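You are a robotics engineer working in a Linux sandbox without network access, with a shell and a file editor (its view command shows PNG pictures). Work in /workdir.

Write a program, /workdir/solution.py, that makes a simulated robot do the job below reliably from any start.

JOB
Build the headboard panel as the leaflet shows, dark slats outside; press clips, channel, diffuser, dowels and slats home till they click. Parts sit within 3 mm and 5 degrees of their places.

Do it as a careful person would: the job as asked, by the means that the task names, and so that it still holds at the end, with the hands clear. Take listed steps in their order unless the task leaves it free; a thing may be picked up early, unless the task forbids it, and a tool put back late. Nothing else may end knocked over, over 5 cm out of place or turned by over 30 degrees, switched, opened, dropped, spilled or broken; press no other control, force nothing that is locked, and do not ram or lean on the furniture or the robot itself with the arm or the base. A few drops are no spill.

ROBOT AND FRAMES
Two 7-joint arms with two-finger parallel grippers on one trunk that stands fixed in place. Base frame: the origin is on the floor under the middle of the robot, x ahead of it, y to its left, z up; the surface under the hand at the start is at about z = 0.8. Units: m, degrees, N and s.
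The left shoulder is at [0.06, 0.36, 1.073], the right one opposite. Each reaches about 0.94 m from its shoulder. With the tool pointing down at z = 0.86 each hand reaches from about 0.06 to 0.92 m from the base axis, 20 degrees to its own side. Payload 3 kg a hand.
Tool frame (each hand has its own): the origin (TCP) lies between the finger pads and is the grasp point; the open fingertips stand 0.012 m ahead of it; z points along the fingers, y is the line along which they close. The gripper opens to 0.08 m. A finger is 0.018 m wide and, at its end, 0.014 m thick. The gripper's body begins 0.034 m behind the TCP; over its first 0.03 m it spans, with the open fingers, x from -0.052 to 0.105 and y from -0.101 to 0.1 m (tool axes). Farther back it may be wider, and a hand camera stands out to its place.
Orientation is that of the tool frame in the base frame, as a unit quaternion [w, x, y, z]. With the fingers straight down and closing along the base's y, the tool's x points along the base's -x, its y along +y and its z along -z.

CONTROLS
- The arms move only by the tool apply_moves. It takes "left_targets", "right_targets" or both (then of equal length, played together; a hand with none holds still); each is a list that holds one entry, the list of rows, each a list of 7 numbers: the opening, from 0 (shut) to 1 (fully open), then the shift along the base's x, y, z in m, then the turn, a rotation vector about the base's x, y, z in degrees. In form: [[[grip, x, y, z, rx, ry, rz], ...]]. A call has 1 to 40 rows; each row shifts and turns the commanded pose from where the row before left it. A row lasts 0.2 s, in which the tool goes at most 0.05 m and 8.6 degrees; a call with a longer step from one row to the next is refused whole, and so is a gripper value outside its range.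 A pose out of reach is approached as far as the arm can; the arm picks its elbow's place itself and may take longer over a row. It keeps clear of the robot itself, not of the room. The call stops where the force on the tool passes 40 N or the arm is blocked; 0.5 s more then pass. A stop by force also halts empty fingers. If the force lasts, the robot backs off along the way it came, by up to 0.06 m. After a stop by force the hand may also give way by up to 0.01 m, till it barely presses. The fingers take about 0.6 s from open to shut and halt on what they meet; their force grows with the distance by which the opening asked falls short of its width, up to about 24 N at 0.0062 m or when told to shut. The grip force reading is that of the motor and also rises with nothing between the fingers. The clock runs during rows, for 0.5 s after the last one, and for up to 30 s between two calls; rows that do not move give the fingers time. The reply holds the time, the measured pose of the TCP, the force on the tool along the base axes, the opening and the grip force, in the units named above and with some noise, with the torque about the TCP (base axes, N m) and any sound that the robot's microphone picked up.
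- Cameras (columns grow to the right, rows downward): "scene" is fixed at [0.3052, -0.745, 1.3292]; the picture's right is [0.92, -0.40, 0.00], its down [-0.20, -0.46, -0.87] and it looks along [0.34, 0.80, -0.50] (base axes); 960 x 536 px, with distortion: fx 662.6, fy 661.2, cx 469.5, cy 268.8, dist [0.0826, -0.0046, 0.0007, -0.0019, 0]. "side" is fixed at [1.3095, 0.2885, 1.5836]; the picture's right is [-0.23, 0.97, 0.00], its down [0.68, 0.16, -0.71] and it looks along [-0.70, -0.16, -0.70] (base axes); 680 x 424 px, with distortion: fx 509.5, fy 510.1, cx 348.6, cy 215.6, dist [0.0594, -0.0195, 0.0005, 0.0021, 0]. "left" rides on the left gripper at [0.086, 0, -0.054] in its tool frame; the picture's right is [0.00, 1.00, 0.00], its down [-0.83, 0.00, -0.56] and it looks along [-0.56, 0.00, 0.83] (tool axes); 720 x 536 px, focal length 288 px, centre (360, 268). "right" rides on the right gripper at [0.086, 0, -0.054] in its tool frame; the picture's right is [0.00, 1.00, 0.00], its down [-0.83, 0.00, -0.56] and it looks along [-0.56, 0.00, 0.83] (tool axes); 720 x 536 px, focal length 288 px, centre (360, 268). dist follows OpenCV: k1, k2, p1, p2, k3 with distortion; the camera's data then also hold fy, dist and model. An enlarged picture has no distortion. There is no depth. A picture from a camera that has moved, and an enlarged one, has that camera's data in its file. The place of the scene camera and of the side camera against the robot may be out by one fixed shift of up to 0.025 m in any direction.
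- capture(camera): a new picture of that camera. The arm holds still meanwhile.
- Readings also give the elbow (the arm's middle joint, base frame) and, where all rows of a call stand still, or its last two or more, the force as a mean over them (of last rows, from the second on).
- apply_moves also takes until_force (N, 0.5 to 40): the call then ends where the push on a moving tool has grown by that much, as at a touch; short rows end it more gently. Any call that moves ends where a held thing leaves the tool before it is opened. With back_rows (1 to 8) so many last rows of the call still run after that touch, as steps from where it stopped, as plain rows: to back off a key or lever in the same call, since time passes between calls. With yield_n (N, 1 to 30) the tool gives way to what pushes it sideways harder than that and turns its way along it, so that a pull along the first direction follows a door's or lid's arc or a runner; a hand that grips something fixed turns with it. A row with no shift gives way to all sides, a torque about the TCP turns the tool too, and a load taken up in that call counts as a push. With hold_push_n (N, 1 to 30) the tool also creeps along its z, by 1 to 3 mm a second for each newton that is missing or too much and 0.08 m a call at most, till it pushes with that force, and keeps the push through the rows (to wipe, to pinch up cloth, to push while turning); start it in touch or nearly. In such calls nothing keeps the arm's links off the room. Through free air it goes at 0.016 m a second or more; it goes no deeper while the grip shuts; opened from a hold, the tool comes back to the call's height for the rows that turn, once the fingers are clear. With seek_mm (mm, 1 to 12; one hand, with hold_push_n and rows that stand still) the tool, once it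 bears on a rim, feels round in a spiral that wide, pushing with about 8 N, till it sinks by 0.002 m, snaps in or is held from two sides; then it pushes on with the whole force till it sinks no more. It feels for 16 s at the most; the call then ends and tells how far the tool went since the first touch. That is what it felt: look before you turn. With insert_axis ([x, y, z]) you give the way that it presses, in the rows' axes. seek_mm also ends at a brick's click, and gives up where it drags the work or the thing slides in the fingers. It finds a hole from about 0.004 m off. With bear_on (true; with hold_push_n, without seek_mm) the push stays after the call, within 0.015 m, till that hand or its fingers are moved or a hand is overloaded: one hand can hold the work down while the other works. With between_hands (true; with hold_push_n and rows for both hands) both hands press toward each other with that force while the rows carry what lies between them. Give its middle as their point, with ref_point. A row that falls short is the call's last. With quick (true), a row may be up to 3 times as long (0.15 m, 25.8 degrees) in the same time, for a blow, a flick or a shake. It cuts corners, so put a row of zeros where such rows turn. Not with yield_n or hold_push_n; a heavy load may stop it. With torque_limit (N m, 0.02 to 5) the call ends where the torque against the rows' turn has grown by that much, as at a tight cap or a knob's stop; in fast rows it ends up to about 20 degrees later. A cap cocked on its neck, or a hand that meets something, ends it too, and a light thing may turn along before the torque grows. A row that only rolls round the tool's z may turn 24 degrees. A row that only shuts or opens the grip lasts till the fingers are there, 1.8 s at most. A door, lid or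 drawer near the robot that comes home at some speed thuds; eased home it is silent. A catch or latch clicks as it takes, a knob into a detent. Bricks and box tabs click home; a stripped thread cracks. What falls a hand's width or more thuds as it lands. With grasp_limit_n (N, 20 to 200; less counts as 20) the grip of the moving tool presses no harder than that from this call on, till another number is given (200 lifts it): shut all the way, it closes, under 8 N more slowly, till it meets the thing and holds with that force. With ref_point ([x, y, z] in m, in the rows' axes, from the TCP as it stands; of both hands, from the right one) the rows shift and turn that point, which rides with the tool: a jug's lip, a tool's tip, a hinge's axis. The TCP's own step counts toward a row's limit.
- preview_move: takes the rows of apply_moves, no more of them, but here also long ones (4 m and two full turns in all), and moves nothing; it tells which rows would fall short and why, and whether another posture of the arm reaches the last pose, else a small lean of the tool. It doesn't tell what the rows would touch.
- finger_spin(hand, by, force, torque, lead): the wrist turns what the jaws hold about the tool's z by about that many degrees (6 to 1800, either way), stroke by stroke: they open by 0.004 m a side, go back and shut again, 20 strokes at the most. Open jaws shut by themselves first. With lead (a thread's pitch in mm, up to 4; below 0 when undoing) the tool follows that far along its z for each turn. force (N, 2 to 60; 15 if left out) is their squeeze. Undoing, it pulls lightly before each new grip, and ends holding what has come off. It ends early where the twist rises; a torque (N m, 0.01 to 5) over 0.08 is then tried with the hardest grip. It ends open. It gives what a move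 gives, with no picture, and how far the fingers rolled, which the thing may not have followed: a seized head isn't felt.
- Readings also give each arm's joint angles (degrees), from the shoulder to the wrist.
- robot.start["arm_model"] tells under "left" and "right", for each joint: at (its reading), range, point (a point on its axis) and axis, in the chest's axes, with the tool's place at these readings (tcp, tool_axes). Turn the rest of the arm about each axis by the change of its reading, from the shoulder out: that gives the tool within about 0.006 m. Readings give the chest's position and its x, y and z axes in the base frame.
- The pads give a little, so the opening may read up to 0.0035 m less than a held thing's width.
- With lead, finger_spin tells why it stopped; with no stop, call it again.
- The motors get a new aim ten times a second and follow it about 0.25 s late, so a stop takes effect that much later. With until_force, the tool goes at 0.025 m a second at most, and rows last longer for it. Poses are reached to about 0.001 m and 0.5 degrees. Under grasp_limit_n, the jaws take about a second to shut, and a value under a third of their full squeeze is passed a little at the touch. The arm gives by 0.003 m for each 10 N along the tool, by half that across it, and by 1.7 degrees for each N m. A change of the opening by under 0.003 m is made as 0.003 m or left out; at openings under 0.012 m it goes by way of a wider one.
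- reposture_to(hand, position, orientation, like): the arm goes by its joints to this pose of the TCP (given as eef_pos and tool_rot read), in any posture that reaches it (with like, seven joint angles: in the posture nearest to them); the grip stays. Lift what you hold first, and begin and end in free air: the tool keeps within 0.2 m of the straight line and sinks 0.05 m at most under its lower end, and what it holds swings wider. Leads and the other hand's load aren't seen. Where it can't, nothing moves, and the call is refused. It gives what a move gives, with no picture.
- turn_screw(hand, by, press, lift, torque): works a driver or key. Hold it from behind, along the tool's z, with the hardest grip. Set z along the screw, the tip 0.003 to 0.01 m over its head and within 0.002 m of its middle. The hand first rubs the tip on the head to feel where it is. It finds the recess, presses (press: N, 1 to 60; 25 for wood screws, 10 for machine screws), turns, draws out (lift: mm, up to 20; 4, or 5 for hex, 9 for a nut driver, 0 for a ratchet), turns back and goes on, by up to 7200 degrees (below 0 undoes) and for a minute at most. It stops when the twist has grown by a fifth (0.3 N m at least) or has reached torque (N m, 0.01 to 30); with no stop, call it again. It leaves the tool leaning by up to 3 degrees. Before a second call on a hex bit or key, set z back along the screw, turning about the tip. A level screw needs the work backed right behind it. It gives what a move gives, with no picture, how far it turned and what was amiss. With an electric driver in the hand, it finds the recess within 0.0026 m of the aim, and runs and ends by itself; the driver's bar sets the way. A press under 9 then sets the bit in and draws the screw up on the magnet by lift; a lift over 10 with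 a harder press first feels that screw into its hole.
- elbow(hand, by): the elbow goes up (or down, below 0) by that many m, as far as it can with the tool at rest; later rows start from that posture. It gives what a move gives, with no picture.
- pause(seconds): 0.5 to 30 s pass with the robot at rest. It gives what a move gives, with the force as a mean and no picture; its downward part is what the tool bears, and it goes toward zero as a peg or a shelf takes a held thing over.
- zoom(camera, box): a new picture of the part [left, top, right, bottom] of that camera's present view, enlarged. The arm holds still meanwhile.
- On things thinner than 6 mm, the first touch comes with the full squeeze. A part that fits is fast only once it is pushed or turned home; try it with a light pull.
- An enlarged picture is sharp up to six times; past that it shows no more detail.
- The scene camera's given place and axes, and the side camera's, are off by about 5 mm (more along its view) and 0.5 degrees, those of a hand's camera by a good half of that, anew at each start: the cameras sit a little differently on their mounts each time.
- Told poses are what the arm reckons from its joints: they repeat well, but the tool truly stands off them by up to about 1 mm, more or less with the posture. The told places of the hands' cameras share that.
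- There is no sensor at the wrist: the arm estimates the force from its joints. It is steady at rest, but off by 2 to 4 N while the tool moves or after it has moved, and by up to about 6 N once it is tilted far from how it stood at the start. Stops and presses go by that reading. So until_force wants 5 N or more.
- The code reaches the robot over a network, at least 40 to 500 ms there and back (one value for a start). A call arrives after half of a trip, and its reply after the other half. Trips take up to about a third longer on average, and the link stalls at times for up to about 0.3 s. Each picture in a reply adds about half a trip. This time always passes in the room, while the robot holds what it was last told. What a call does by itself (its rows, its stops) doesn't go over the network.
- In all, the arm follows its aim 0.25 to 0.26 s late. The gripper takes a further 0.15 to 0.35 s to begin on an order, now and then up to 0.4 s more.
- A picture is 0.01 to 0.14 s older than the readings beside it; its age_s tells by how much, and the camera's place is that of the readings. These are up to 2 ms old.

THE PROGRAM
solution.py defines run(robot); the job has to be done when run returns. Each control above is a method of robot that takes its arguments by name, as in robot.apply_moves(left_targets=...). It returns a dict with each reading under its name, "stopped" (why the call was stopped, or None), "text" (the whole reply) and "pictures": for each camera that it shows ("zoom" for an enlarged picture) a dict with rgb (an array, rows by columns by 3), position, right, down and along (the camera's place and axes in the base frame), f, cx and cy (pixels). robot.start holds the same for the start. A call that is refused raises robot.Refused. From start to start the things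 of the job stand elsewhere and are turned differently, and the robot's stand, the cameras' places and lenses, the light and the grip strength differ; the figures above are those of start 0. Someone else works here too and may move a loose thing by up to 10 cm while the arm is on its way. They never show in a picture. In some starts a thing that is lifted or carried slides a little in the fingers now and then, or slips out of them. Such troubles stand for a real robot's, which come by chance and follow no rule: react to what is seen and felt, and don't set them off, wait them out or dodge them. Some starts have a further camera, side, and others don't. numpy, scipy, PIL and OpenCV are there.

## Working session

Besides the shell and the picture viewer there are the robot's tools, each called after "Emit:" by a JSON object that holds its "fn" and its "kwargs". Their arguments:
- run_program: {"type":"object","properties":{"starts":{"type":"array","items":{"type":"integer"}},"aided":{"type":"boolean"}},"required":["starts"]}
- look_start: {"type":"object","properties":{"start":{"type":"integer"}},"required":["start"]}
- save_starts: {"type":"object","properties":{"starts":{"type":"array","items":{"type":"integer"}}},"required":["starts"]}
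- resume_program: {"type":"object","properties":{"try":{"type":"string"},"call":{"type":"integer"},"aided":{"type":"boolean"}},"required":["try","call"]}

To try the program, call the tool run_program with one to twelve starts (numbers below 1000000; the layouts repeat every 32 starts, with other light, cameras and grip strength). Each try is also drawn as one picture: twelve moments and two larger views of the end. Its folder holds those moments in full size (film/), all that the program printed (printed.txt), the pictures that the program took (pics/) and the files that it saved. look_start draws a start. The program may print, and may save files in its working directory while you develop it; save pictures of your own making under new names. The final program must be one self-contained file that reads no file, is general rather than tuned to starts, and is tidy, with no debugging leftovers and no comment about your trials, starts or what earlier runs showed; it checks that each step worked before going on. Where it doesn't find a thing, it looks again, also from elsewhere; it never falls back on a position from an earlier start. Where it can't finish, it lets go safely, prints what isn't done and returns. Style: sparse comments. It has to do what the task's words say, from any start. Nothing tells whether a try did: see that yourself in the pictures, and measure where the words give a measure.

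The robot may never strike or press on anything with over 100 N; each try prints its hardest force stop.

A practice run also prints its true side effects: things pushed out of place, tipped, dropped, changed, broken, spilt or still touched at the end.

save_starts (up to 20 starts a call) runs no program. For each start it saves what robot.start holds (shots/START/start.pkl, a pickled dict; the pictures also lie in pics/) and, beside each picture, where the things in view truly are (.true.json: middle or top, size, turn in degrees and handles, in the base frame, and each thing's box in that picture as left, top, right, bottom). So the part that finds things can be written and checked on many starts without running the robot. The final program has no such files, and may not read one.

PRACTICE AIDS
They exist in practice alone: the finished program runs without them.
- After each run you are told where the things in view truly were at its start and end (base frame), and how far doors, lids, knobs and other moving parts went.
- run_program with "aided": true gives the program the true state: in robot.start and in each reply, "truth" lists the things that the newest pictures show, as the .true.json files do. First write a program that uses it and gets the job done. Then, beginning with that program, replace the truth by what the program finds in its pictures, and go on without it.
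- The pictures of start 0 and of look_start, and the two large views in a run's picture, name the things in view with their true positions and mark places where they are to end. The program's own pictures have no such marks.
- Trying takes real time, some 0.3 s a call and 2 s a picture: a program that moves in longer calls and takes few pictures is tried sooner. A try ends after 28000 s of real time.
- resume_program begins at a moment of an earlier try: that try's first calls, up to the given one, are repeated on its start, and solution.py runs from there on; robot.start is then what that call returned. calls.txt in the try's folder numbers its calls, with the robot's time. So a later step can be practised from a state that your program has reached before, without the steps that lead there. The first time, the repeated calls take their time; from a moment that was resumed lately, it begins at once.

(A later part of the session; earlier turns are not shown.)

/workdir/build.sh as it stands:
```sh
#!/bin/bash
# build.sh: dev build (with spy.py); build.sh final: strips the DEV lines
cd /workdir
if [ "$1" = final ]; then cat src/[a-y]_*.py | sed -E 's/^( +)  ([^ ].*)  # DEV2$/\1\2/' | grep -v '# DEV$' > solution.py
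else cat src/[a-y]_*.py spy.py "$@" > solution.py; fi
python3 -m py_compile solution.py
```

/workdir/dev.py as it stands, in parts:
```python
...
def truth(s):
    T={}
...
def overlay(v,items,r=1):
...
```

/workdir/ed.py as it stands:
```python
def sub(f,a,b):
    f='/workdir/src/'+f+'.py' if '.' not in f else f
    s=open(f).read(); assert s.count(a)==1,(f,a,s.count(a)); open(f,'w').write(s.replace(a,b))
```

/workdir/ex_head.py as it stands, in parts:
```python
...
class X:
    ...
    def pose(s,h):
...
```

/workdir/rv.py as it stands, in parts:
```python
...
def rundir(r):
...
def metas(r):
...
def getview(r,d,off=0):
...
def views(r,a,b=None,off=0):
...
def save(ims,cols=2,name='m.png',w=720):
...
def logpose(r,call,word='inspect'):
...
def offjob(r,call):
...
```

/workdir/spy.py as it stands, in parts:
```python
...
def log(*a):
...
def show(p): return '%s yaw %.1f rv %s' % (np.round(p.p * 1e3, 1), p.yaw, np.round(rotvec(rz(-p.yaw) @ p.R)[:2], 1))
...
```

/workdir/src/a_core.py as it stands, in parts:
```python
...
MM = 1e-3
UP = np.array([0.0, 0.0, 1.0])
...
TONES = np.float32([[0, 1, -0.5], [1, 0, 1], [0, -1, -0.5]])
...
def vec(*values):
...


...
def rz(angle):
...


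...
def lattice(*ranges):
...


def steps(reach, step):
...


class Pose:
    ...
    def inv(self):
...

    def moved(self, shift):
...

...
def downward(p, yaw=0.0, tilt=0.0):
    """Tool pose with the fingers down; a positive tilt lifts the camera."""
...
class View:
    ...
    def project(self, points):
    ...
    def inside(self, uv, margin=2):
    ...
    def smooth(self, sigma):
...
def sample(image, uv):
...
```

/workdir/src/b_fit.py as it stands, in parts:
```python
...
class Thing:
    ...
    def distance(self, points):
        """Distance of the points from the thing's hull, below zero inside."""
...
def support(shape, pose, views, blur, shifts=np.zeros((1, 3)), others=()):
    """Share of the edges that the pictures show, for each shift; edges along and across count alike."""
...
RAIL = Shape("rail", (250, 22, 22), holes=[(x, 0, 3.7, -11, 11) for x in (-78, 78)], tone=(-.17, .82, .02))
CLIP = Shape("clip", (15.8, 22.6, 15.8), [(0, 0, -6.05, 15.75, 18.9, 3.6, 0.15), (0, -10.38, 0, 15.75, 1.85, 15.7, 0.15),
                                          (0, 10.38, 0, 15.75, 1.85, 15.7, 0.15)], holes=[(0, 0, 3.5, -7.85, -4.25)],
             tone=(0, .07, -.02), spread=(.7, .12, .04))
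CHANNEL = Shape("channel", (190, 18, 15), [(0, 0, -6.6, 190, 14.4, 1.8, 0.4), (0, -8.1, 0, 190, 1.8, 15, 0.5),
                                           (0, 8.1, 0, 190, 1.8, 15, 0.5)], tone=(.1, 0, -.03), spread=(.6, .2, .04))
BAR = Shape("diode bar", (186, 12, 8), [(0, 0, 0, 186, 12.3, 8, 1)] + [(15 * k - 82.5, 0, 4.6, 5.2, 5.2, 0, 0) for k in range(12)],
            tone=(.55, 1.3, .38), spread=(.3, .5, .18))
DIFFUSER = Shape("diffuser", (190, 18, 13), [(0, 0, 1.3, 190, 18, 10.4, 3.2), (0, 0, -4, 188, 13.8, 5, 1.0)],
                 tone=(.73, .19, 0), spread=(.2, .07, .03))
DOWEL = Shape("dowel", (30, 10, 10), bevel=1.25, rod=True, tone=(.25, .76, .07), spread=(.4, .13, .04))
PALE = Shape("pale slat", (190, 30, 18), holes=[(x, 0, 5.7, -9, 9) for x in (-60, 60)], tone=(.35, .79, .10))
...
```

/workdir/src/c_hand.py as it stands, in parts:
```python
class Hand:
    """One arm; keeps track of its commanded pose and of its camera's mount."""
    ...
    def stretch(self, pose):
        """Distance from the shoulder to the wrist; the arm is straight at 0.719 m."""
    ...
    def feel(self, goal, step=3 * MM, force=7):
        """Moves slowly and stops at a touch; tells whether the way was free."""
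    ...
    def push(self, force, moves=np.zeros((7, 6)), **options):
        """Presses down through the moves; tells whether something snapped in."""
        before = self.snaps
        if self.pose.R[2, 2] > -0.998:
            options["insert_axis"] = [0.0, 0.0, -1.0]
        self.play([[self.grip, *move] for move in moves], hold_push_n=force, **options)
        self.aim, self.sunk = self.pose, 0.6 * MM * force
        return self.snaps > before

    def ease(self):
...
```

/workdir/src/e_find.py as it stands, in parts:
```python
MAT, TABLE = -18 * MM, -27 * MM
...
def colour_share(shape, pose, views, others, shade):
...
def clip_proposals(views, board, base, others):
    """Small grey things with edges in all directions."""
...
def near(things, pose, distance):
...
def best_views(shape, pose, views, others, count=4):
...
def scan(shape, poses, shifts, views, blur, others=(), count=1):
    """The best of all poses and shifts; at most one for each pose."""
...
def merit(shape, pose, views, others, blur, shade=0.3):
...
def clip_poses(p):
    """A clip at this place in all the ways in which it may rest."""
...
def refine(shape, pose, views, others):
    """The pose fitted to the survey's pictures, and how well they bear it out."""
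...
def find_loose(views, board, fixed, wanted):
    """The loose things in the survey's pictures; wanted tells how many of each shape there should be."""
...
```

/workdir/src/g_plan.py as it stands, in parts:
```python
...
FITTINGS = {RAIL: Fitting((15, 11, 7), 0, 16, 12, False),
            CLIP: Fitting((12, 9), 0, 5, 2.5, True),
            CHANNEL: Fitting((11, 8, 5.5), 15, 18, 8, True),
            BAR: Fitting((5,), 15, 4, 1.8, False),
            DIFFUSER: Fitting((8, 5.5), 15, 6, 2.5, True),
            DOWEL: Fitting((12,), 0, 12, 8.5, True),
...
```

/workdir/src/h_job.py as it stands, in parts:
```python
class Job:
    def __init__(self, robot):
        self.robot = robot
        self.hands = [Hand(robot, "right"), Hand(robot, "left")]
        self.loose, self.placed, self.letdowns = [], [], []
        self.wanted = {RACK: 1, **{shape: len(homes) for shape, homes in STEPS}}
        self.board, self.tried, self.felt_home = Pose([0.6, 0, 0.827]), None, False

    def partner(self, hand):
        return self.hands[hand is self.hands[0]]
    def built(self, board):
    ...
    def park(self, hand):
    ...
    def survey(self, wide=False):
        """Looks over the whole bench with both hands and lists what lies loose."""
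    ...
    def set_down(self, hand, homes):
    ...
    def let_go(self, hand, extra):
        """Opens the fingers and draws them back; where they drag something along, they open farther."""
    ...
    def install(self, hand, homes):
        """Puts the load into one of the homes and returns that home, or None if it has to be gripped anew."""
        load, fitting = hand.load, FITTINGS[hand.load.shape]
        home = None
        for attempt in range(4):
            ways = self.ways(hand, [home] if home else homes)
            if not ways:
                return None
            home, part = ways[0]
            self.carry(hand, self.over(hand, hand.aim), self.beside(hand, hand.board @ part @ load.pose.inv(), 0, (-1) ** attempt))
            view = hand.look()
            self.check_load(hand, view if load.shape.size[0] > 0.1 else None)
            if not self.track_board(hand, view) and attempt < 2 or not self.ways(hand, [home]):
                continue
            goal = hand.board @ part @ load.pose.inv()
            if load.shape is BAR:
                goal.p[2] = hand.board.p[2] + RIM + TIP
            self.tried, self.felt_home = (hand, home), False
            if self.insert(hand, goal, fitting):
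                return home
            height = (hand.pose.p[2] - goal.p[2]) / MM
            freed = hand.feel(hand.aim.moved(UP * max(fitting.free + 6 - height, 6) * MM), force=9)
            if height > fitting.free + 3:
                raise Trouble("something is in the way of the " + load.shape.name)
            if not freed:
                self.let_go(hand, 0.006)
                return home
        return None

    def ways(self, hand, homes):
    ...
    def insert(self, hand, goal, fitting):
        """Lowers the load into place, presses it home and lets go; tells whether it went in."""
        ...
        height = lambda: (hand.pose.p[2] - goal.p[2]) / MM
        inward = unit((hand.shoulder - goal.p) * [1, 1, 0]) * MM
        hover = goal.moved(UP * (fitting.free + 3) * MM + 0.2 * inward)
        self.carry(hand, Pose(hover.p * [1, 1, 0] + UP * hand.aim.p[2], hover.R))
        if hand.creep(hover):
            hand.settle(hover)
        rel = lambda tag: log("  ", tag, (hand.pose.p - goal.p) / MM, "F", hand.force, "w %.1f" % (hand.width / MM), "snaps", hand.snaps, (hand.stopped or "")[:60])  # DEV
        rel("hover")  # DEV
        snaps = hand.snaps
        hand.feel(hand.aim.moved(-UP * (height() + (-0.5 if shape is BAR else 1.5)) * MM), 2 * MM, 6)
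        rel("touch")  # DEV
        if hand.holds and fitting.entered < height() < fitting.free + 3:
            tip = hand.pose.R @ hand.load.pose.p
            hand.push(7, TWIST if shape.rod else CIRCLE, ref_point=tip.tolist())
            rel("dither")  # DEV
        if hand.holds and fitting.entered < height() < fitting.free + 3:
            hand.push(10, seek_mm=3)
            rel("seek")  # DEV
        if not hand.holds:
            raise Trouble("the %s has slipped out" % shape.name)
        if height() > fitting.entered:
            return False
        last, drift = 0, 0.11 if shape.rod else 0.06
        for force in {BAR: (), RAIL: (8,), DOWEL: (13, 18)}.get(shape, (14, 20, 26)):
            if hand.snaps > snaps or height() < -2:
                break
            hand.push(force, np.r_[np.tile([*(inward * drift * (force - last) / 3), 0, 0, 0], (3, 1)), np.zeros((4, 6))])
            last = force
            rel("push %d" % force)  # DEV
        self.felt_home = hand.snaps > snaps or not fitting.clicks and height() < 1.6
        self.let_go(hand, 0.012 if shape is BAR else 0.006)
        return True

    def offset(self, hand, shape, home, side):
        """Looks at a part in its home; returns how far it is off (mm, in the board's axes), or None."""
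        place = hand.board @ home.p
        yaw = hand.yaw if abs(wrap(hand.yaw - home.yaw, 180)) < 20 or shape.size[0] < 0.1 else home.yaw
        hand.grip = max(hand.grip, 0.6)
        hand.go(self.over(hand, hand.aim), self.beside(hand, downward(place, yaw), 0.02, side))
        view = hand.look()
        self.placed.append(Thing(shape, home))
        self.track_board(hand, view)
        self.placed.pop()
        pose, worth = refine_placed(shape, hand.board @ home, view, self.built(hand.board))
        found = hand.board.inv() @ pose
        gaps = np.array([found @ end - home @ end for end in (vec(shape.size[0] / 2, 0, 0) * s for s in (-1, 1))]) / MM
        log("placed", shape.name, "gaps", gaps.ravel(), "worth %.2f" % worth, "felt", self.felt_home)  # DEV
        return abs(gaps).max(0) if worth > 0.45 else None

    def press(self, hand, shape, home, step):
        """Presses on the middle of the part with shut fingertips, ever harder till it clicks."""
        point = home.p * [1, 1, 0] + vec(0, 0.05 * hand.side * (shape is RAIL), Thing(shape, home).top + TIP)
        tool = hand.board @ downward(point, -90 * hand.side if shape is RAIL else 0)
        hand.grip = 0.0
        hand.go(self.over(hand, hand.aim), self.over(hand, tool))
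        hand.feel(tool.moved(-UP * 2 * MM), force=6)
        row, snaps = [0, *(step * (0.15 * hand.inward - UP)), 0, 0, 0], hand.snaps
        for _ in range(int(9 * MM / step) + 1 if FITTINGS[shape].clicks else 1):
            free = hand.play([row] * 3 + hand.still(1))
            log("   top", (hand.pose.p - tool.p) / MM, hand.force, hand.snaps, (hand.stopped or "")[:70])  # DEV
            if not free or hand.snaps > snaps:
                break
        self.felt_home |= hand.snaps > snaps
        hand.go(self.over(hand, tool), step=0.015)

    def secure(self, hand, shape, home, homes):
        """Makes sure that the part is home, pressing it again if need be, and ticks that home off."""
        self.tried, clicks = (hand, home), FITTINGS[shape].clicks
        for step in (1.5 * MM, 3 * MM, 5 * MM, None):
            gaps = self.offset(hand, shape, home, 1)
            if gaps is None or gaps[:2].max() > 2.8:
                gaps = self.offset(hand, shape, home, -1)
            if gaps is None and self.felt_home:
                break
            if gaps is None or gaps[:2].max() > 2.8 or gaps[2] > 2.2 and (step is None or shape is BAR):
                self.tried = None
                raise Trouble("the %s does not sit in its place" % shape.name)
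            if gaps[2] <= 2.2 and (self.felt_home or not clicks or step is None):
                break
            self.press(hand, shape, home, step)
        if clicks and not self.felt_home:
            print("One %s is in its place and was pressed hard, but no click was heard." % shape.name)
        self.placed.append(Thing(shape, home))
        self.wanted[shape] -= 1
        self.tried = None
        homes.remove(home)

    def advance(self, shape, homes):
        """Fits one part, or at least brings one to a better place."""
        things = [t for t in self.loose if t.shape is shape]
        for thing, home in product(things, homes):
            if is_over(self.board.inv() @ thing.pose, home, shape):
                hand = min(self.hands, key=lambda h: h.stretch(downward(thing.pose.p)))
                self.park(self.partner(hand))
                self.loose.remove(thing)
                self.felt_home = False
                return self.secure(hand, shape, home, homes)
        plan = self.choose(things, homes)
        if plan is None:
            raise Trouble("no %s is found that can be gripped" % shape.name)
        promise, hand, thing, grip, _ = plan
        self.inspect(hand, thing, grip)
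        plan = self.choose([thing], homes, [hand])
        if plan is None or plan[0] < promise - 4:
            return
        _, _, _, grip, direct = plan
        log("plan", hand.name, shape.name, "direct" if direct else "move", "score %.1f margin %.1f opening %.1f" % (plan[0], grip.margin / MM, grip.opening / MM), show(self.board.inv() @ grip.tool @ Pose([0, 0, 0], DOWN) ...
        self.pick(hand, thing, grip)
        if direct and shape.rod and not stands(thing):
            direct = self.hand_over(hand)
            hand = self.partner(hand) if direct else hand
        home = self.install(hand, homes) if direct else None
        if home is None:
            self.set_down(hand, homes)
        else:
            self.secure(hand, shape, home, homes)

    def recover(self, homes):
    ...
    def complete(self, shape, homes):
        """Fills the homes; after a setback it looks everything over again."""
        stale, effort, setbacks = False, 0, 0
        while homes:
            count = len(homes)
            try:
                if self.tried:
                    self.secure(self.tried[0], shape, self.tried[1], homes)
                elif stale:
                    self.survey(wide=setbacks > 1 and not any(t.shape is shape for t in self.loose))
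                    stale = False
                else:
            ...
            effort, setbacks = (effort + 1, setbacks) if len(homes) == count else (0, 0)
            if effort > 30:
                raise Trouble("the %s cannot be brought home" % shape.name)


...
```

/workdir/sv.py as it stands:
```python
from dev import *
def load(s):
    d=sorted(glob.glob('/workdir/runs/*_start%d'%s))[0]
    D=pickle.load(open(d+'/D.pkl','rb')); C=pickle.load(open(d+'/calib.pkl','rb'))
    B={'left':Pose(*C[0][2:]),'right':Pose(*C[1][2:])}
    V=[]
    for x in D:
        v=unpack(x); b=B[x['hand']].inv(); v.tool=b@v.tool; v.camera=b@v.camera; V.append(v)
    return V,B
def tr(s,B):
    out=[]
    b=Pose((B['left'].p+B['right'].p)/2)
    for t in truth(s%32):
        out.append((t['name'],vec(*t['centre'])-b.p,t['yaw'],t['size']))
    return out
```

```bash
cd /workdir && python3 - <<'E'
from ed import sub
sub('h_job','''class Job:
    def __init__(self, robot):''','''class Attempt:
    """One part on its way into one home."""

    def __init__(self, hand, home):
        self.hand, self.home, self.snaps, self.seated = hand, home, Hand.snaps, False

    @property
    def felt(self):
        return self.seated or Hand.snaps > self.snaps


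class Job:
    def __init__(self, robot):''')
sub('h_job','''self.board, self.tried, self.felt_home = Pose([0.6, 0, 0.827]), None, False''','''self.board, self.tried = Pose([0.6, 0, 0.827]), None''')
sub('h_job','''        """Puts the load into one of the homes and returns that home, or None if it has to be gripped anew."""''','''        """Puts the load into one of the homes; tells whether it did, else the part has to be gripped anew."""''')
sub('h_job','''            if not ways:
                return None
''','''            if not ways:
                return False
''')
sub('h_job','''            self.tried, self.felt_home = (hand, home), False
            if self.insert(hand, goal, fitting):
                return home
''','''            self.tried = Attempt(hand, home)
            if self.insert(hand, goal, fitting):
                return True
''')
sub('h_job','''                self.let_go(hand, 0.006)
                return home
        return None
''','''                self.let_go(hand, 0.006)
                return True
        return False
''')
sub('h_job','''        snaps = hand.snaps
        hand.feel(hand.aim.moved(-UP * (height()''','''        hand.feel(hand.aim.moved(-UP * (height()''')
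sub('h_job','''            if hand.snaps > snaps or height() < -2:''','''            if self.tried.felt or height() < -2:''')
sub('h_job','''        self.felt_home = hand.snaps > snaps or not fitting.clicks and height() < 1.6
''','''        self.tried.seated = not fitting.clicks and height() < 1.8
''')
sub('h_job','''"felt", self.felt_home)''','''"felt", self.tried.felt)''')
sub('h_job','''        row, snaps = [0, *(step * (0.15 * hand.inward - UP)), 0, 0, 0], hand.snaps
        for _ in range(int(9 * MM / step) + 1 if FITTINGS[shape].clicks else 1):
''','''        row, clicks = [0, *(step * (0.15 * hand.inward - UP)), 0, 0, 0], FITTINGS[shape].clicks
        for _ in range(int(9 * MM / step) + 1 if clicks else 1):
''')
sub('h_job','''            if not free or hand.snaps > snaps:
                break
        self.felt_home |= hand.snaps > snaps
''','''            if not free or self.tried.felt:
                break
''')
sub('h_job','''    def secure(self, hand, shape, home, homes):
        """Makes sure that the part is home, pressing it again if need be, and ticks that home off."""
        self.tried, clicks = (hand, home), FITTINGS[shape].clicks
''','''    def secure(self, shape, homes):
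        """Makes sure that the part just tried is home, pressing it again if need be, and ticks that home off."""
        tried, hand, home, clicks = self.tried, self.tried.hand, self.tried.home, FITTINGS[shape].clicks
        if hand.stretch(downward(hand.board @ home.p)) > 0.706:
            hand = self.partner(hand)
        self.park(self.partner(hand))
''')
sub('h_job','''            if gaps is None and self.felt_home:''','''            if gaps is None and tried.felt:''')
sub('h_job','''(self.felt_home or not clicks or step is None)''','''(tried.felt or not clicks or step is None)''')
sub('h_job','''        if clicks and not self.felt_home:''','''        if clicks and not tried.felt:''')
sub('h_job','''                hand = min(self.hands, key=lambda h: h.stretch(downward(thing.pose.p)))
                self.park(self.partner(hand))
                self.loose.remove(thing)
                self.felt_home = False
                return self.secure(hand, shape, home, homes)
''','''                self.tried = Attempt(min(self.hands, key=lambda h: h.stretch(downward(thing.pose.p))), home)
                self.loose.remove(thing)
                return
''')
sub('h_job','''        home = self.install(hand, homes) if direct else None
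        if home is None:
            self.set_down(hand, homes)
        else:
            self.secure(hand, shape, home, homes)
''','''        if not (direct and self.install(hand, homes)):
            self.set_down(hand, homes)
''')
sub('h_job','''                    self.secure(self.tried[0], shape, self.tried[1], homes)''','''                    self.secure(shape, homes)''')
sub('h_job','''self.survey(wide=setbacks > 1 and not any(t.shape is shape for t in self.loose))''','''self.survey(wide=setbacks > 1 and (setbacks % 2 or not any(t.shape is shape for t in self.loose)))''')
sub('h_job','''            if effort > 30:''','''            if effort > 40:''')
sub('c_hand','''        """Presses down through the moves; tells whether something snapped in."""
        before = self.snaps
''','''        """Presses down through the moves."""
''')
sub('c_hand','''        return self.snaps > before
''','')
E
./build.sh; grep -n "felt_home" src/*.py; awk '$1>=152 && $1<=260' runs/022_start101/log.txt | cut -c1-200; cat > t.py <<'E'
from rv import *
ims=[]
r='022_start101'
import re
for l in open(rundir(r)+'/log.txt'):
    m=re.match(r'\s*(\d+) inspect (\w+) clip',l)
    if m and 150<int(m[1])<260:
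        c=int(m[1]); job=offjob(r,74); p=job.board@logpose(r,c)
        ims+=[overlay(v,[(CLIP,p)]) for v in views(r,c-2,c)]
save(ims,2,w=560)
E
python3 t.py
```

```text
 153 board right [ 0.8  0.4 -0.6] yaw 0.10 q 0.55
 153 placed clip gaps [-0.4 -0.3  0.  -0.4 -0.2  0.3] worth 0.77 felt True
 153 --- advance clip 1 cpu 55
 158 inspect right clip [ -52.4 -294.6   -3.8] yaw 1.3 rv [1.3 0.4] moved 11.8 worth 0.62 last 0.59
 158 plan right clip direct score 11.0 margin 3.0 opening 32.6 [ -52.3 -294.8    4.6] yaw 1.3 rv [1.3 0.4]
 167 picked right clip width 16.9 of 22.6 off [0.  0.3 0.5]
 168 TROUBLE the grip on the clip is not right
 201 survey [('rack', -115, 280, -13, 0.96), ('pale slat', 35, 385, -9, 0.94), ('pale slat', 35, 255, -9, 0.93), ('dark slat', 35, 190, -9, 0.92), ('dark slat', 35, 320, -9, 0.87), ('diode bar', 35, -
 201 --- advance clip 1 cpu 101
 205 inspect right clip [-102.2 -325.1  -11.1] yaw 162.5 rv [-0.  0.] moved 20.3 worth 0.92 last 0.89
 205 plan right clip direct score 11.9 margin 5.0 opening 32.6 [-102.2 -325.1   -2.7] yaw -17.5 rv [-0. -0.]
 208 picked right clip width 0.0 of 22.6 off [ 0.6 -0.  -0.6]
 209 TROUBLE the grip on the clip is not right
 242 survey [('rack', -115, 280, -13, 0.96), ('pale slat', 35, 385, -9, 0.94), ('pale slat', 35, 255, -9, 0.93), ('dark slat', 35, 190, -9, 0.93), ('dark slat', 35, 320, -9, 0.88), ('diode bar', 35, -
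 242 --- advance clip 1 cpu 126
 246 inspect right clip [ -81.  -246.4  -11.1] yaw 163.8 rv [0. 0.] moved 1.1 worth 0.91 last 0.91
 246 plan right clip direct score 11.9 margin 5.0 opening 32.6 [ -81.  -246.4   -2.7] yaw -16.2 rv [-0. -0.]
 249 picked right clip width 22.0 of 22.6 off [ 0.3 -0.4  0.3]
 254 held right clip [0.3 0.  8.7] -> [ 0.7 -0.1  8.2] turn [ 0.1 -0.4  0. ] worth 0.92
 254 board right [-0.2  0.5  0.5] yaw 0.11 q 0.63
```

View /workdir/m.png

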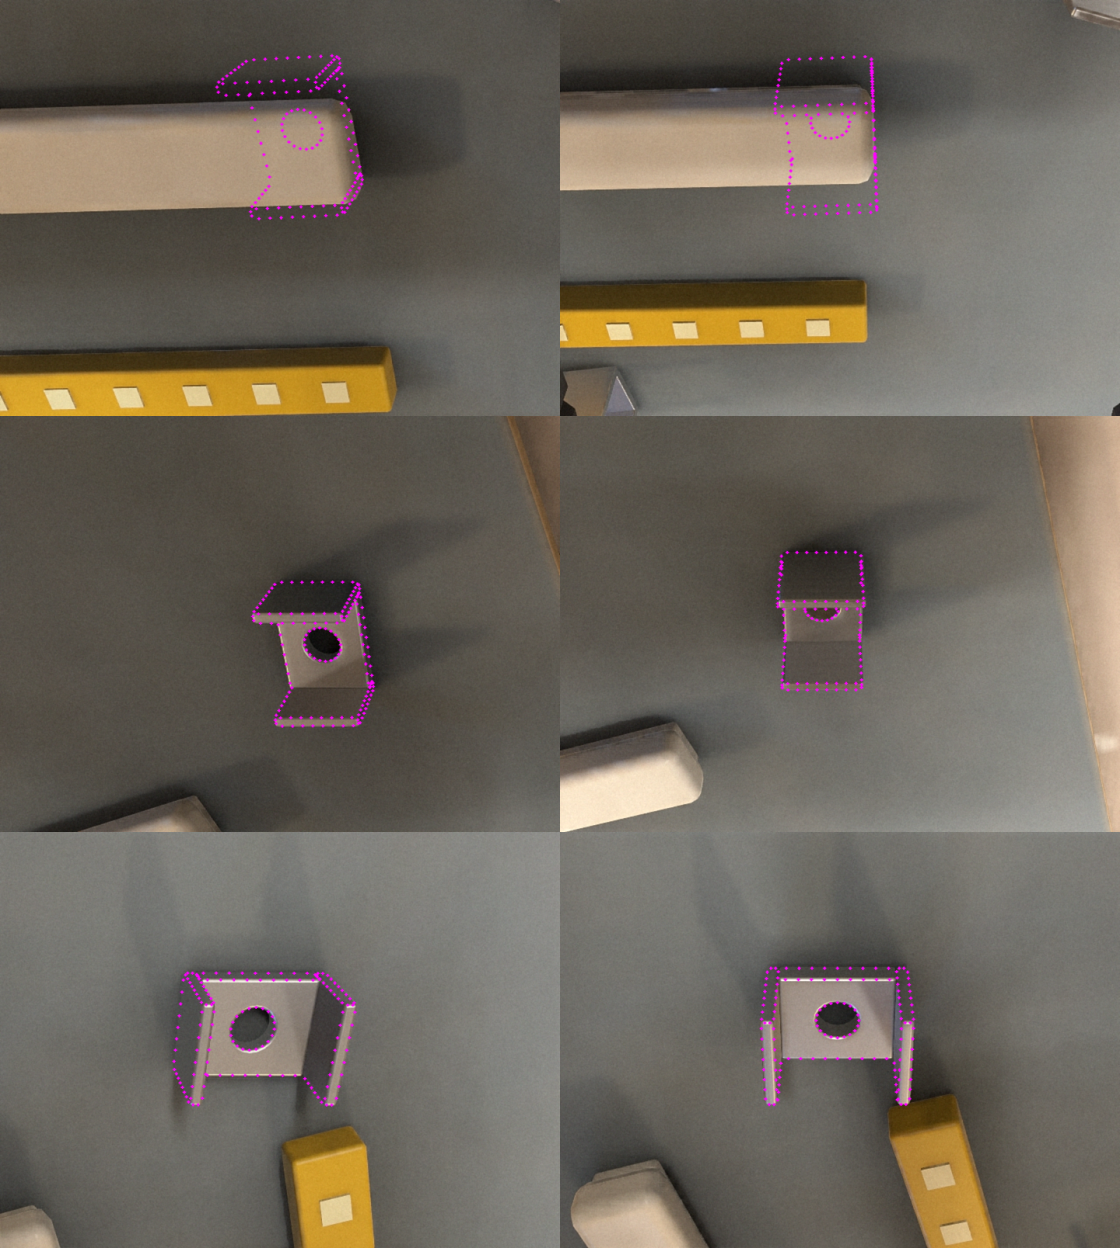

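```bash
cd /workdir && grep survey runs/022_start101/log.txt | tr ')' '\n' | grep -E "survey|clip|diffuser|channel" | cut -c1-80; for r in runs/02[012]*; do echo -n "$r "; grep -m1 survey $r/log.txt | tr ')' '\n' | grep -E "clip" | awk '{printf "%s ", $NF}'; grep "inspect .* clip" $r/log.txt | sed -E 's/.*moved/ | /; s/worth //; s/last //' | tr '\n' ' '; echo; done; cat > t.py <<'E'
from rv import *
r='022_start101'
job=offjob(r,74)
V=[v for v in views(r,30,74) if v.f<300][-12:]
p=job.board@vec(-.1022,-.3251,-.0111)
ims=[]
for v in V:
    u=v.project(p)[0].astype(int)
    if v.inside(u,30): ims.append(cv2.resize(v.rgb[u[1]-30:u[1]+30,u[0]-30:u[0]+30],None,fx=5,fy=5,interpolation=cv2.INTER_CUBIC))
save(ims,4,w=300)
E
python3 t.py
```

```text
  74 survey [('rack', -115, 280, -13, 0.96
, ('diffuser', 35, -290, -12, 0.85
, ('channel', 98, -193, -11, 0.78
, ('clip', -122, -154, -10, 0.73
, ('clip', -53, -286, 4, 0.64
 201 survey [('rack', -115, 280, -13, 0.96
, ('diffuser', 33, -291, -7, 0.81
, ('channel', 98, -192, -12, 0.8
, ('clip', -108, -337, 4, 0.63
 242 survey [('rack', -115, 280, -13, 0.96
, ('diffuser', 35, -292, -12, 0.84
, ('channel', 98, -193, -11, 0.8
, ('clip', -82, -246, -10, 0.76
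runs/020_start64 0.79 0.74  |  0.9 0.90 0.92  |  0.2 0.67 0.48  |  0.7 0.64 0.50  |  0.6 0.79 0.73  |  12.5 0.91 0.92 
runs/020_start66 0.79 0.78  |  0.6 0.92 0.92  |  1.0 0.92 0.92  |  1.7 0.92 0.91 
runs/020_start71 0.76 0.76  |  0.7 0.90 0.91  |  0.4 0.92 0.93 
runs/020_start74 0.78 0.78  |  0.3 0.92 0.92  |  0.3 0.93 0.92 
runs/021_start70 0.8 0.74  |  1.2 0.92 0.92  |  0.8 0.95 0.95  |  0.8 0.93 0.93 
runs/021_start72 0.74 0.71  |  1.0 0.91 0.91  |  6.5 0.90 0.87 
runs/021_start77 0.79 0.76  |  0.3 0.88 0.74  |  0.4 0.92 0.83 
runs/021_start78 0.75 0.74  |  0.6 0.92 0.92  |  0.5 0.92 0.92 
runs/021_start79 0.79 0.7  |  0.3 0.92 0.92  |  8.7 0.92 0.92 
runs/021_start96 0.79 0.77  |  0.4 0.91 0.93  |  0.5 0.67 0.44  |  7.1 0.92 0.89 
runs/022_start100 0.8 0.79  |  0.4 0.93 0.92  |  0.3 0.90 0.89  |  1.7 0.91 0.92 
runs/022_start101 0.73 0.64  |  0.2 0.92 0.89  |  11.8 0.62 0.59  |  20.3 0.92 0.89  |  1.1 0.91 0.91 
runs/022_start102 0.77 0.71  |  0.8 0.92 0.92  |  0.8 0.93 0.94  |  1.7 0.91 0.91 
runs/022_start105 0.72 0.72  |  1.1 0.89 0.92  |  1.8 0.91 0.93 
runs/022_start107 0.78 0.75  |  0.6 0.92 0.92  |  0.6 0.92 0.92  |  1.6 0.93 0.93 
runs/022_start108 0.8 0.76  |  0.8 0.92 0.92  |  0.7 0.92 0.92 
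runs/022_start128 0.79 0.76  |  0.7 0.90 0.92  |  0.3 0.83 0.66  |  9.3 0.90 0.92 
runs/022_start97 0.76 0.76  |  1.1 0.92 0.93  |  0.9 0.91 0.84 
runs/022_start99 0.81 0.78  |  0.6 0.92 0.92  |  0.4 0.94 0.93  |  1.2 0.92 0.92  |  1.4 0.90 0.92 
```

View /workdir/m.png

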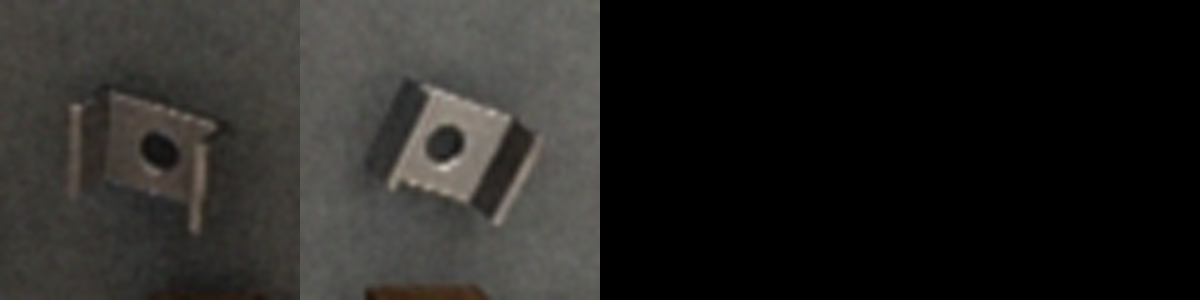

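```bash
cd /workdir && cat > t.py <<'E'
from rv import *
r='022_start101'
job=offjob(r,74)
V=[v for v in views(r,30,74) if v.f<300][-12:]
for v in V: v.neutral=[h for h in job.hands if h.name==v.d['hand']][0].neutral
B=job.board; fixed=job.built(B); things=[t for t in job.loose if t.shape is not CLIP]
above=[t for t in fixed+things if t.top>B.p[2]+MAT+3*MM and t.shape.name!='mat']
G=clip_proposals(V,B,MAT,above)
print([np.round(B.inv()@g.p/MM) for g in G])
true=B@Pose(MM*vec(-102.2,-325.1,-10.5),rz(162.5))
vs=best_views(CLIP,true,V,[]); print(len(vs),support(CLIP,true,vs,MM),colour_share(CLIP,true,vs,[],.3))
p,w=refine(CLIP,Pose(true.p,B.R),V,fixed+things); print(show(B.inv()@p),w)
pts=true@np.array([[x*15.8*MM,y*22.6*MM,-6*MM] for x in (-.4,0,.4) for y in (-.25,.25)])
for v in vs: print(np.log(sample(v.smooth(.7),v.project(pts)[0])+4)@TONES-v.neutral)
E
python3 t.py
```

```text
[array([-124., -155.,  -10.]), array([-105., -326.,  -10.]), array([ 144., -164.,  -10.]), array([ 138., -348.,  -10.]), array([-53., 222., -10.]), array([ 133., -212.,  -10.]), array([ 136., -300.,  -10.]), array([-50., 286., -10.]), array([ 129., -263.,  -10.]), array([129., 223., -10.]), array([ -60., -258.,  -10.]), array([  -0., -216.,  -10.]), array([129., 289., -10.]), array([-142., -419.,  -10.]), array([-98., 150., -10.]), array([127., 354., -10.]), array([-50., 355., -10.]), array([ -68., -302.,  -10.]), array([-136.,  138.,  -10.]), array([-142., -395.,  -10.]), array([-30., 418., -10.]), array([-145.,  424.,  -10.])]
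2 [0.76] 0.93492657
[-102.  -325.2  -10.1] yaw 162.6 rv [0. 0.] 0.7538978007176199
[[ 0.36  0.1  -0.01]
 [ 0.34  0.11 -0.  ]
 [ 0.36  0.09 -0.01]
 [ 0.38  0.08 -0.01]
 [ 0.43  0.07 -0.02]
 [ 0.42  0.08 -0.01]]
[[-0.18  0.2  -0.03]
 [-0.28  0.18 -0.03]
 [-0.03  0.2  -0.02]
 [-0.22  0.15 -0.03]
 [-0.1   0.12 -0.04]
 [-0.13  0.11 -0.02]]
```

```bash
cd /workdir && cat >> t.py <<'E'
for g in G[:3]:
    p,w=refine(CLIP,g,V,fixed+things); print(show(B.inv()@p),w)
    tries = scan(CLIP, clip_poses(g.p), MM * lattice(steps(12, 2), steps(12, 2), (-9, -4.5, 0)), best_views(CLIP,g,V,[]), 1.2 * MM, count=8)
    for t in tries: print('    ',show(B.inv()@t),support(CLIP,t,best_views(CLIP,g,V,[]),1.2*MM))
print(len(best_views(CLIP,G[1],V,near(fixed+things,G[1],.04))))
E
python3 t.py | tail -29
```

```text
 [-0.13  0.11 -0.02]]
[-122.2 -153.7  -10.1] yaw 74.9 rv [0. 0.] 0.7256399645949855
     [-121.5 -152.5  -10. ] yaw 75.0 rv [0. 0.] [0.68]
     [-119.5 -154.5  -14.5] yaw 75.8 rv [-19.4  -5. ] [0.62]
     [-121.5 -152.5  -10. ] yaw 75.0 rv [180.   0.] [0.61]
     [-121.5 -152.5  -10. ] yaw 75.0 rv [-0. 90.] [0.59]
     [-121.5 -154.5  -10. ] yaw 90.0 rv [0. 0.] [0.58]
     [-115.5 -154.5  -14.5] yaw 78.1 rv [-37.   -8.8] [0.58]
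     [-123.5 -154.5  -10. ] yaw 75.0 rv [90.  0.] [0.57]
     [-121.5 -148.5  -10. ] yaw 165.0 rv [90. -0.] [0.57]
[-102.6 -326.2  -23.5] yaw 161.6 rv [96.1  1.8] 0.827401528145908
     [-101.5 -325.5  -14.5] yaw 165.0 rv [0. 0.] [0.75]
     [-101.5 -323.5  -14.5] yaw 164.1 rv [-5.3 19.3] [0.7]
     [-103.5 -325.5  -19. ] yaw 165.0 rv [180.  -0.] [0.68]
     [-103.5 -325.5  -19. ] yaw 75.0 rv [90.  0.] [0.66]
     [-103.5 -325.5  -19. ] yaw 165.0 rv [90. -0.] [0.66]
     [-103.5 -325.5  -19. ] yaw -105.0 rv [90. -0.] [0.64]
     [ -99.5 -327.5  -19. ] yaw -15.0 rv [90.  0.] [0.63]
     [-101.5 -323.5  -19. ] yaw 75.8 rv [-19.4  -5. ] [0.62]
[ 146.4 -170.6  -13.7] yaw -178.1 rv [91.7 -2.9] 0.5643839756994788
     [ 147.5 -169.5  -14.5] yaw 180.0 rv [90. -0.] [0.53]
     [ 155.5 -165.5  -10. ] yaw -0.0 rv [0. 0.] [0.52]
     [ 147.5 -169.5  -14.5] yaw -165.0 rv [90.  0.] [0.48]
     [ 147.5 -167.5  -10. ] yaw -0.0 rv [180.   0.] [0.5]
     [ 155.5 -167.5  -10. ] yaw 15.9 rv [ -5.3 -19.3] [0.49]
     [ 147.5 -171.5  -14.5] yaw -0.0 rv [90.  0.] [0.48]
     [ 155.5 -167.5  -10. ] yaw 15.0 rv [0. 0.] [0.46]
     [ 151.5 -167.5  -14.5] yaw 15.0 rv [180.   0.] [0.45]
2
```

```bash
cd /workdir && python3 - <<'E'
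from ed import sub
sub('e_find','''    pose, worth = max(((p, merit(shape, p, views, others, blur)) for p in fits), key=lambda pair: pair[1])
''','''    sunk = lambda pose: shape is CLIP and any(t.distance(pose @ (0.7 * shape.corners)).min() < 0 for t in others)
    pose, worth = max(((p, merit(shape, p, views, others, blur) * (1 - 0.3 * sunk(p))) for p in fits), key=lambda pair: pair[1])
''')
sub('e_find','''        if flat_worth > worth - 0.04:''','''        if flat_worth > worth - 0.04 and not sunk(flat):''')
sub('e_find','''MM * lattice(steps(12, 2), steps(12, 2), (-9, -4.5, 0)), views, 1.2 * MM, count=6)''','''MM * lattice(steps(12, 2), steps(12, 2), (-9, -4.5, 0)), views, 1.2 * MM, count=7)''')
E
./build.sh; python3 tsurvey.py 022_start101 74 | grep -E "clip|^[0-9]";  python3 tsurvey.py 022_start101 201 | grep -E "clip|^[0-9]"; python3 tf.py 35 37 46; ls runs/022_start99/state_09*; echo /workdir/runs/022_start99/state_0933.pkl > resume.txt; sed -n 930,935p runs/022_start99/calls.txt
```

```text
clip [-102.3 -325.4  -10.1] yaw 162.3 rv [0. 0.] 0.79
clip [-122.2 -153.7  -10.1] yaw 74.9 rv [0. 0.] 0.73
27.240767002105713
clip [-102.5 -325.6  -10.1] yaw 162.1 rv [0. 0.] 0.78
29.3040931224823
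35 rack 0.94 rail 0.87 pale 0.87 dark 0.88 diod 0.82 diff 0.86 dowe 0.72 chan 0.83 clip 0.70 ERR clip 12  59s
37 rack 0.96 rail 0.88 pale 0.93 dark 0.89 diod 0.85 diff 0.86 dowe 0.65 chan 0.82 clip 0.80 ERR dowel 240  38s
46 rack 0.95 rail 0.87 pale 0.93 dark 0.87 diod 0.82 diff 0.80 dowe 0.73 chan 0.82 clip 0.76 ERR dowel 25  65s
runs/022_start99/state_0933.pkl
runs/022_start99/state_0966.pkl
930 2124.5 s apply_moves
931 2126.7 s apply_moves
932 2129.1 s apply_moves
933 2129.5 s capture
934 2131.3 s pause
935 2133.0 s apply_moves
```

```bash
cd /workdir && cat > t.py <<'E'
from sv import *
from rv import save
ims=[]
for s in (46,37,35):
    V,B=load(s); T=tr(s,B)
    F=[(n,Pose(p,R)) for n,p,R in pickle.load(open('/tmp/all%d.pkl'%s,'rb'))]
    for key,sh in (('dowel',DOWEL),('clip',CLIP)):
      for t in T:
        if key in t[0]:
            e=[np.linalg.norm(p.p-t[1]) for n,p in F if n==key]
            if min(e)>.005:
                print(s,key,'true',np.round(t[1]*1e3),t[2],[show(p) for n,p in F if n==key and min(np.linalg.norm(p.p-u[1]) for u in T)>.005])
                for v in best_views(sh,Pose(t[1]),V,[])[:3]:
                    u=v.project(t[1])[0].astype(int); im=overlay(v,[(sh,p) for n,p in F if n==key],0)
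                    ims.append(cv2.resize(cv2.copyMakeBorder(v.rgb,50,50,50,50,0)[u[1]:u[1]+100,u[0]:u[0]+100],None,fx=4,fy=4,interpolation=cv2.INTER_CUBIC))
save(ims,3,w=360)
E
python3 t.py
```

```text
46 dowel true [-160.   95.  -22.] -178.0 ['[-138.7  103.3   -2.3] yaw -38.9 rv [-27.   84.6]']
37 dowel true [-172.  -82.  -22.] 116.0 ['[-129.5  456.   -10.1] yaw -7.0 rv [ 2.5 74.6]']
35 clip true [-158. -126.  -14.] 62.0 ['[-156.4 -133.9   -4.2] yaw 164.9 rv [89.6 -1.5]']
```

View /workdir/m.png

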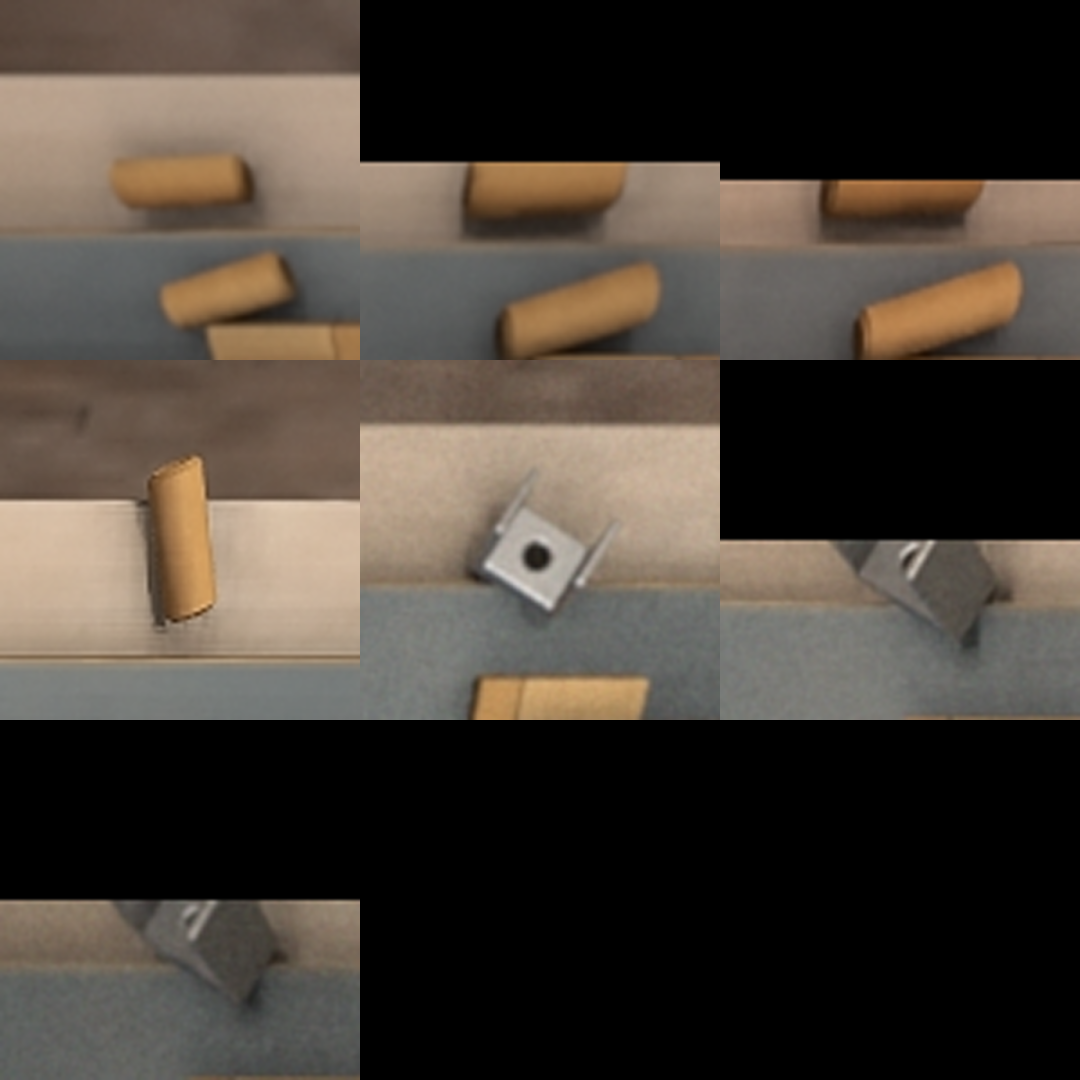

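```bash
cd /workdir && cat > treg.py <<'E'
# first survey of each run against the truth
from rv import *
import time
SH={'rail':RAIL,'bar':BAR,'light':CHANNEL,'diffuser':DIFFUSER,'dowel':DOWEL,'pale':PALE,'clip':CLIP}
for r in sys.argv[1:]:
    s=int(r.split('start')[1]); call=min(int(f[-8:-4]) for f in glob.glob(r+'/state_*.pkl')); job=offjob(r,call)
    V=[getview(r,d) for d in [d for d in metas(r) if d['call']<=call][-12:]]
    for v in V: v.neutral=[h for h in job.hands if h.name==v.d['hand']][0].neutral
    t=time.time(); L=find_loose(V,job.board,job.built(job.board),job.wanted); line=''
    for sh,n in job.wanted.items():
        g=[x for x in L if x.shape is sh]
        line+='%s %.2f%s '%(sh.name[:4],min([x.worth for x in g]+[1]),'' if len(g)==n else '(N%d)'%len(g))
    for x in truth(s%32):
        sh=SH[[k for k in SH if k in x['name'].split()][0]]; p=vec(*x['centre'])
        e=min([np.linalg.norm(y.pose.p-p) for y in L if y.shape is sh]+[1])
        if e>.005: line+='ERR %s %.0f at %s '%(sh.name,e*1e3,np.round((p-job.board.p)*1e3))
    print(r[5:],line,'%.0fs'%(time.time()-t),flush=True)
E
export OMP_NUM_THREADS=1 OPENBLAS_NUM_THREADS=1; (python3 treg.py runs/020* runs/021* > /tmp/a.txt &  python3 treg.py runs/022* > /tmp/b.txt; wait); cat /tmp/a.txt /tmp/b.txt
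```

```text
020_start64 rack 0.96 rail 0.87 clip 0.74 chan 0.78 diod 0.81 diff 0.84 dowe 0.75 pale 0.92 dark 0.89  32s
020_start66 rack 0.94 rail 0.89 clip 0.78 chan 0.80 diod 0.85 diff 0.88 dowe 0.72 pale 0.86 dark 0.89 ERR dowel 73 at [-116.  229.   -3.]  37s
020_start71 rack 0.97 rail 0.88 clip 0.76 chan 0.80 diod 0.84 diff 0.86 dowe 0.74 pale 0.94 dark 0.88 ERR dowel 88 at [ 32. 423. -13.]  33s
020_start74 rack 0.96 rail 0.89 clip 0.78 chan 0.82 diod 0.83 diff 0.83 dowe 0.72 pale 0.86 dark 0.87  31s
021_start70 rack 0.96 rail 0.89 clip 0.74 chan 0.84 diod 0.85 diff 0.88 dowe 0.74 pale 0.87 dark 0.87  32s
021_start72 rack 0.96 rail 0.86 clip 0.71 chan 0.79 diod 0.79 diff 0.85 dowe 0.73 pale 0.93 dark 0.87  75s
021_start77 rack 0.96 rail 0.88 clip 0.76 chan 0.80 diod 0.84 diff 0.86 dowe 0.78 pale 0.86 dark 0.88  30s
021_start78 rack 0.97 rail 0.87 clip 0.74 chan 0.80 diod 0.82 diff 0.86 dowe 0.77 pale 0.94 dark 0.87  36s
021_start79 rack 0.93 rail 0.89 clip 0.78 chan 0.81 diod 0.84 diff 0.86 dowe 0.72 pale 0.90 dark 0.87  40s
021_start96 rack 0.97 rail 0.88 clip 0.77 chan 0.80 diod 0.82 diff 0.88 dowe 0.78 pale 0.92 dark 0.89  29s
022_start100 rack 0.97 rail 0.88 clip 0.79 chan 0.85 diod 0.84 diff 0.88 dowe 0.78 pale 0.95 dark 0.89  18s
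022_start101 rack 0.96 rail 0.87 clip 0.73 chan 0.78 diod 0.82 diff 0.85 dowe 0.74 pale 0.94 dark 0.87  31s
022_start102 rack 0.96 rail 0.87 clip 0.71 chan 0.82 diod 0.80 diff 0.86 dowe 0.74 pale 0.87 dark 0.88  62s
022_start105 rack 0.96 rail 0.86 clip 0.71 chan 0.80 diod 0.80 diff 0.85 dowe 0.73 pale 0.93 dark 0.87  75s
022_start107 rack 0.95 rail 0.89 clip 0.75 chan 0.85 diod 0.85 diff 0.87 dowe 0.74 pale 0.90 dark 0.89  37s
022_start108 rack 0.97 rail 0.89 clip 0.76 chan 0.81 diod 0.85 diff 0.86 dowe 0.74 pale 0.91 dark 0.88  36s
022_start128 rack 0.96 rail 0.87 clip 0.76 chan 0.81 diod 0.82 diff 0.88 dowe 0.74 pale 0.91 dark 0.88  35s
022_start97 rack 0.96 rail 0.87 clip 0.76 chan 0.73 diod 0.82 diff 0.86 dowe 0.78 pale 0.89 dark 0.88  35s
022_start99 rack 0.97 rail 0.89 clip 0.78 chan 0.83 diod 0.85 diff 0.79 dowe 0.75 pale 0.90 dark 0.90 ERR diffuser 5 at [  35. -288.  -12.]  22s
```

```bash
cd /workdir && python3 tsurvey.py 020_start66 $(ls runs/020_start66/state_* | head -1 | grep -o '[0-9]\{4\}\.' | tr -d . | sed 's/^0*//') | grep dowel; grep -m1 survey runs/020_start66/log.txt | tr ')' '\n' | grep dowel; python3 tsurvey.py 020_start71 $(ls runs/020_start71/state_* | head -1 | grep -o '[0-9]\{4\}\.' | tr -d . | sed 's/^0*//') | grep dowel; grep -m1 survey runs/020_start71/log.txt | tr ')' '\n' | grep dowel
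```

```text
dowel [-85.  164.2 -13. ] yaw 73.0 rv [-0.  0.] 0.85
dowel [-172.8  115.5  -22. ] yaw 90.5 rv [-0. -0.] 0.84
dowel [-61.3 291.7 -13. ] yaw 135.6 rv [0. 0.] 0.81
dowel [-147.4  327.1  -13. ] yaw 4.9 rv [ 0. -0.] 0.81
dowel [-23.6 335.4 -13. ] yaw -1.1 rv [0. 0.] 0.79
dowel [-81.2 344.1 -13. ] yaw -4.3 rv [0. 0.] 0.78
dowel [-162.5  363.4  -22. ] yaw 103.9 rv [-0.  0.] 0.75
dowel [-127.4 -108.4   -3.3] yaw 85.0 rv [-1.5 21.4] 0.72
, ('dowel', -85, 164, -13, 0.85
, ('dowel', -173, 115, -22, 0.84
, ('dowel', -61, 292, -13, 0.81
, ('dowel', -147, 327, -13, 0.81
, ('dowel', -24, 335, -13, 0.79
, ('dowel', -81, 344, -13, 0.78
, ('dowel', -163, 363, -22, 0.75
, ('dowel', -127, -108, -3, 0.72
dowel [-141.2  483.7  -22. ] yaw 89.9 rv [-0. -0.] 0.87
dowel [-81.7 283.8 -13. ] yaw 107.4 rv [0. 0.] 0.85
dowel [-50.6 475.  -22. ] yaw 67.2 rv [-0. -0.] 0.83
dowel [-70.8 150.6 -13. ] yaw 79.2 rv [-0.  0.] 0.82
dowel [-86.4 229.7 -13. ] yaw 129.1 rv [0. 0.] 0.82
dowel [118.1 423.2 -13. ] yaw 142.6 rv [ 0. -0.] 0.77
dowel [-154.9  -21.3  -15.7] yaw 165.6 rv [ 0.3 31.5] 0.74
dowel [-142.8  470.5   -8.5] yaw 10.0 rv [ 4.  82.9] 0.74
, ('dowel', -141, 484, -22, 0.87
, ('dowel', -82, 284, -13, 0.85
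, ('dowel', -51, 475, -22, 0.83
, ('dowel', -71, 151, -13, 0.82
, ('dowel', -86, 230, -13, 0.82
, ('dowel', 118, 423, -13, 0.77
, ('dowel', -155, -21, -16, 0.74
, ('dowel', 31, 422, -13, 0.72
```

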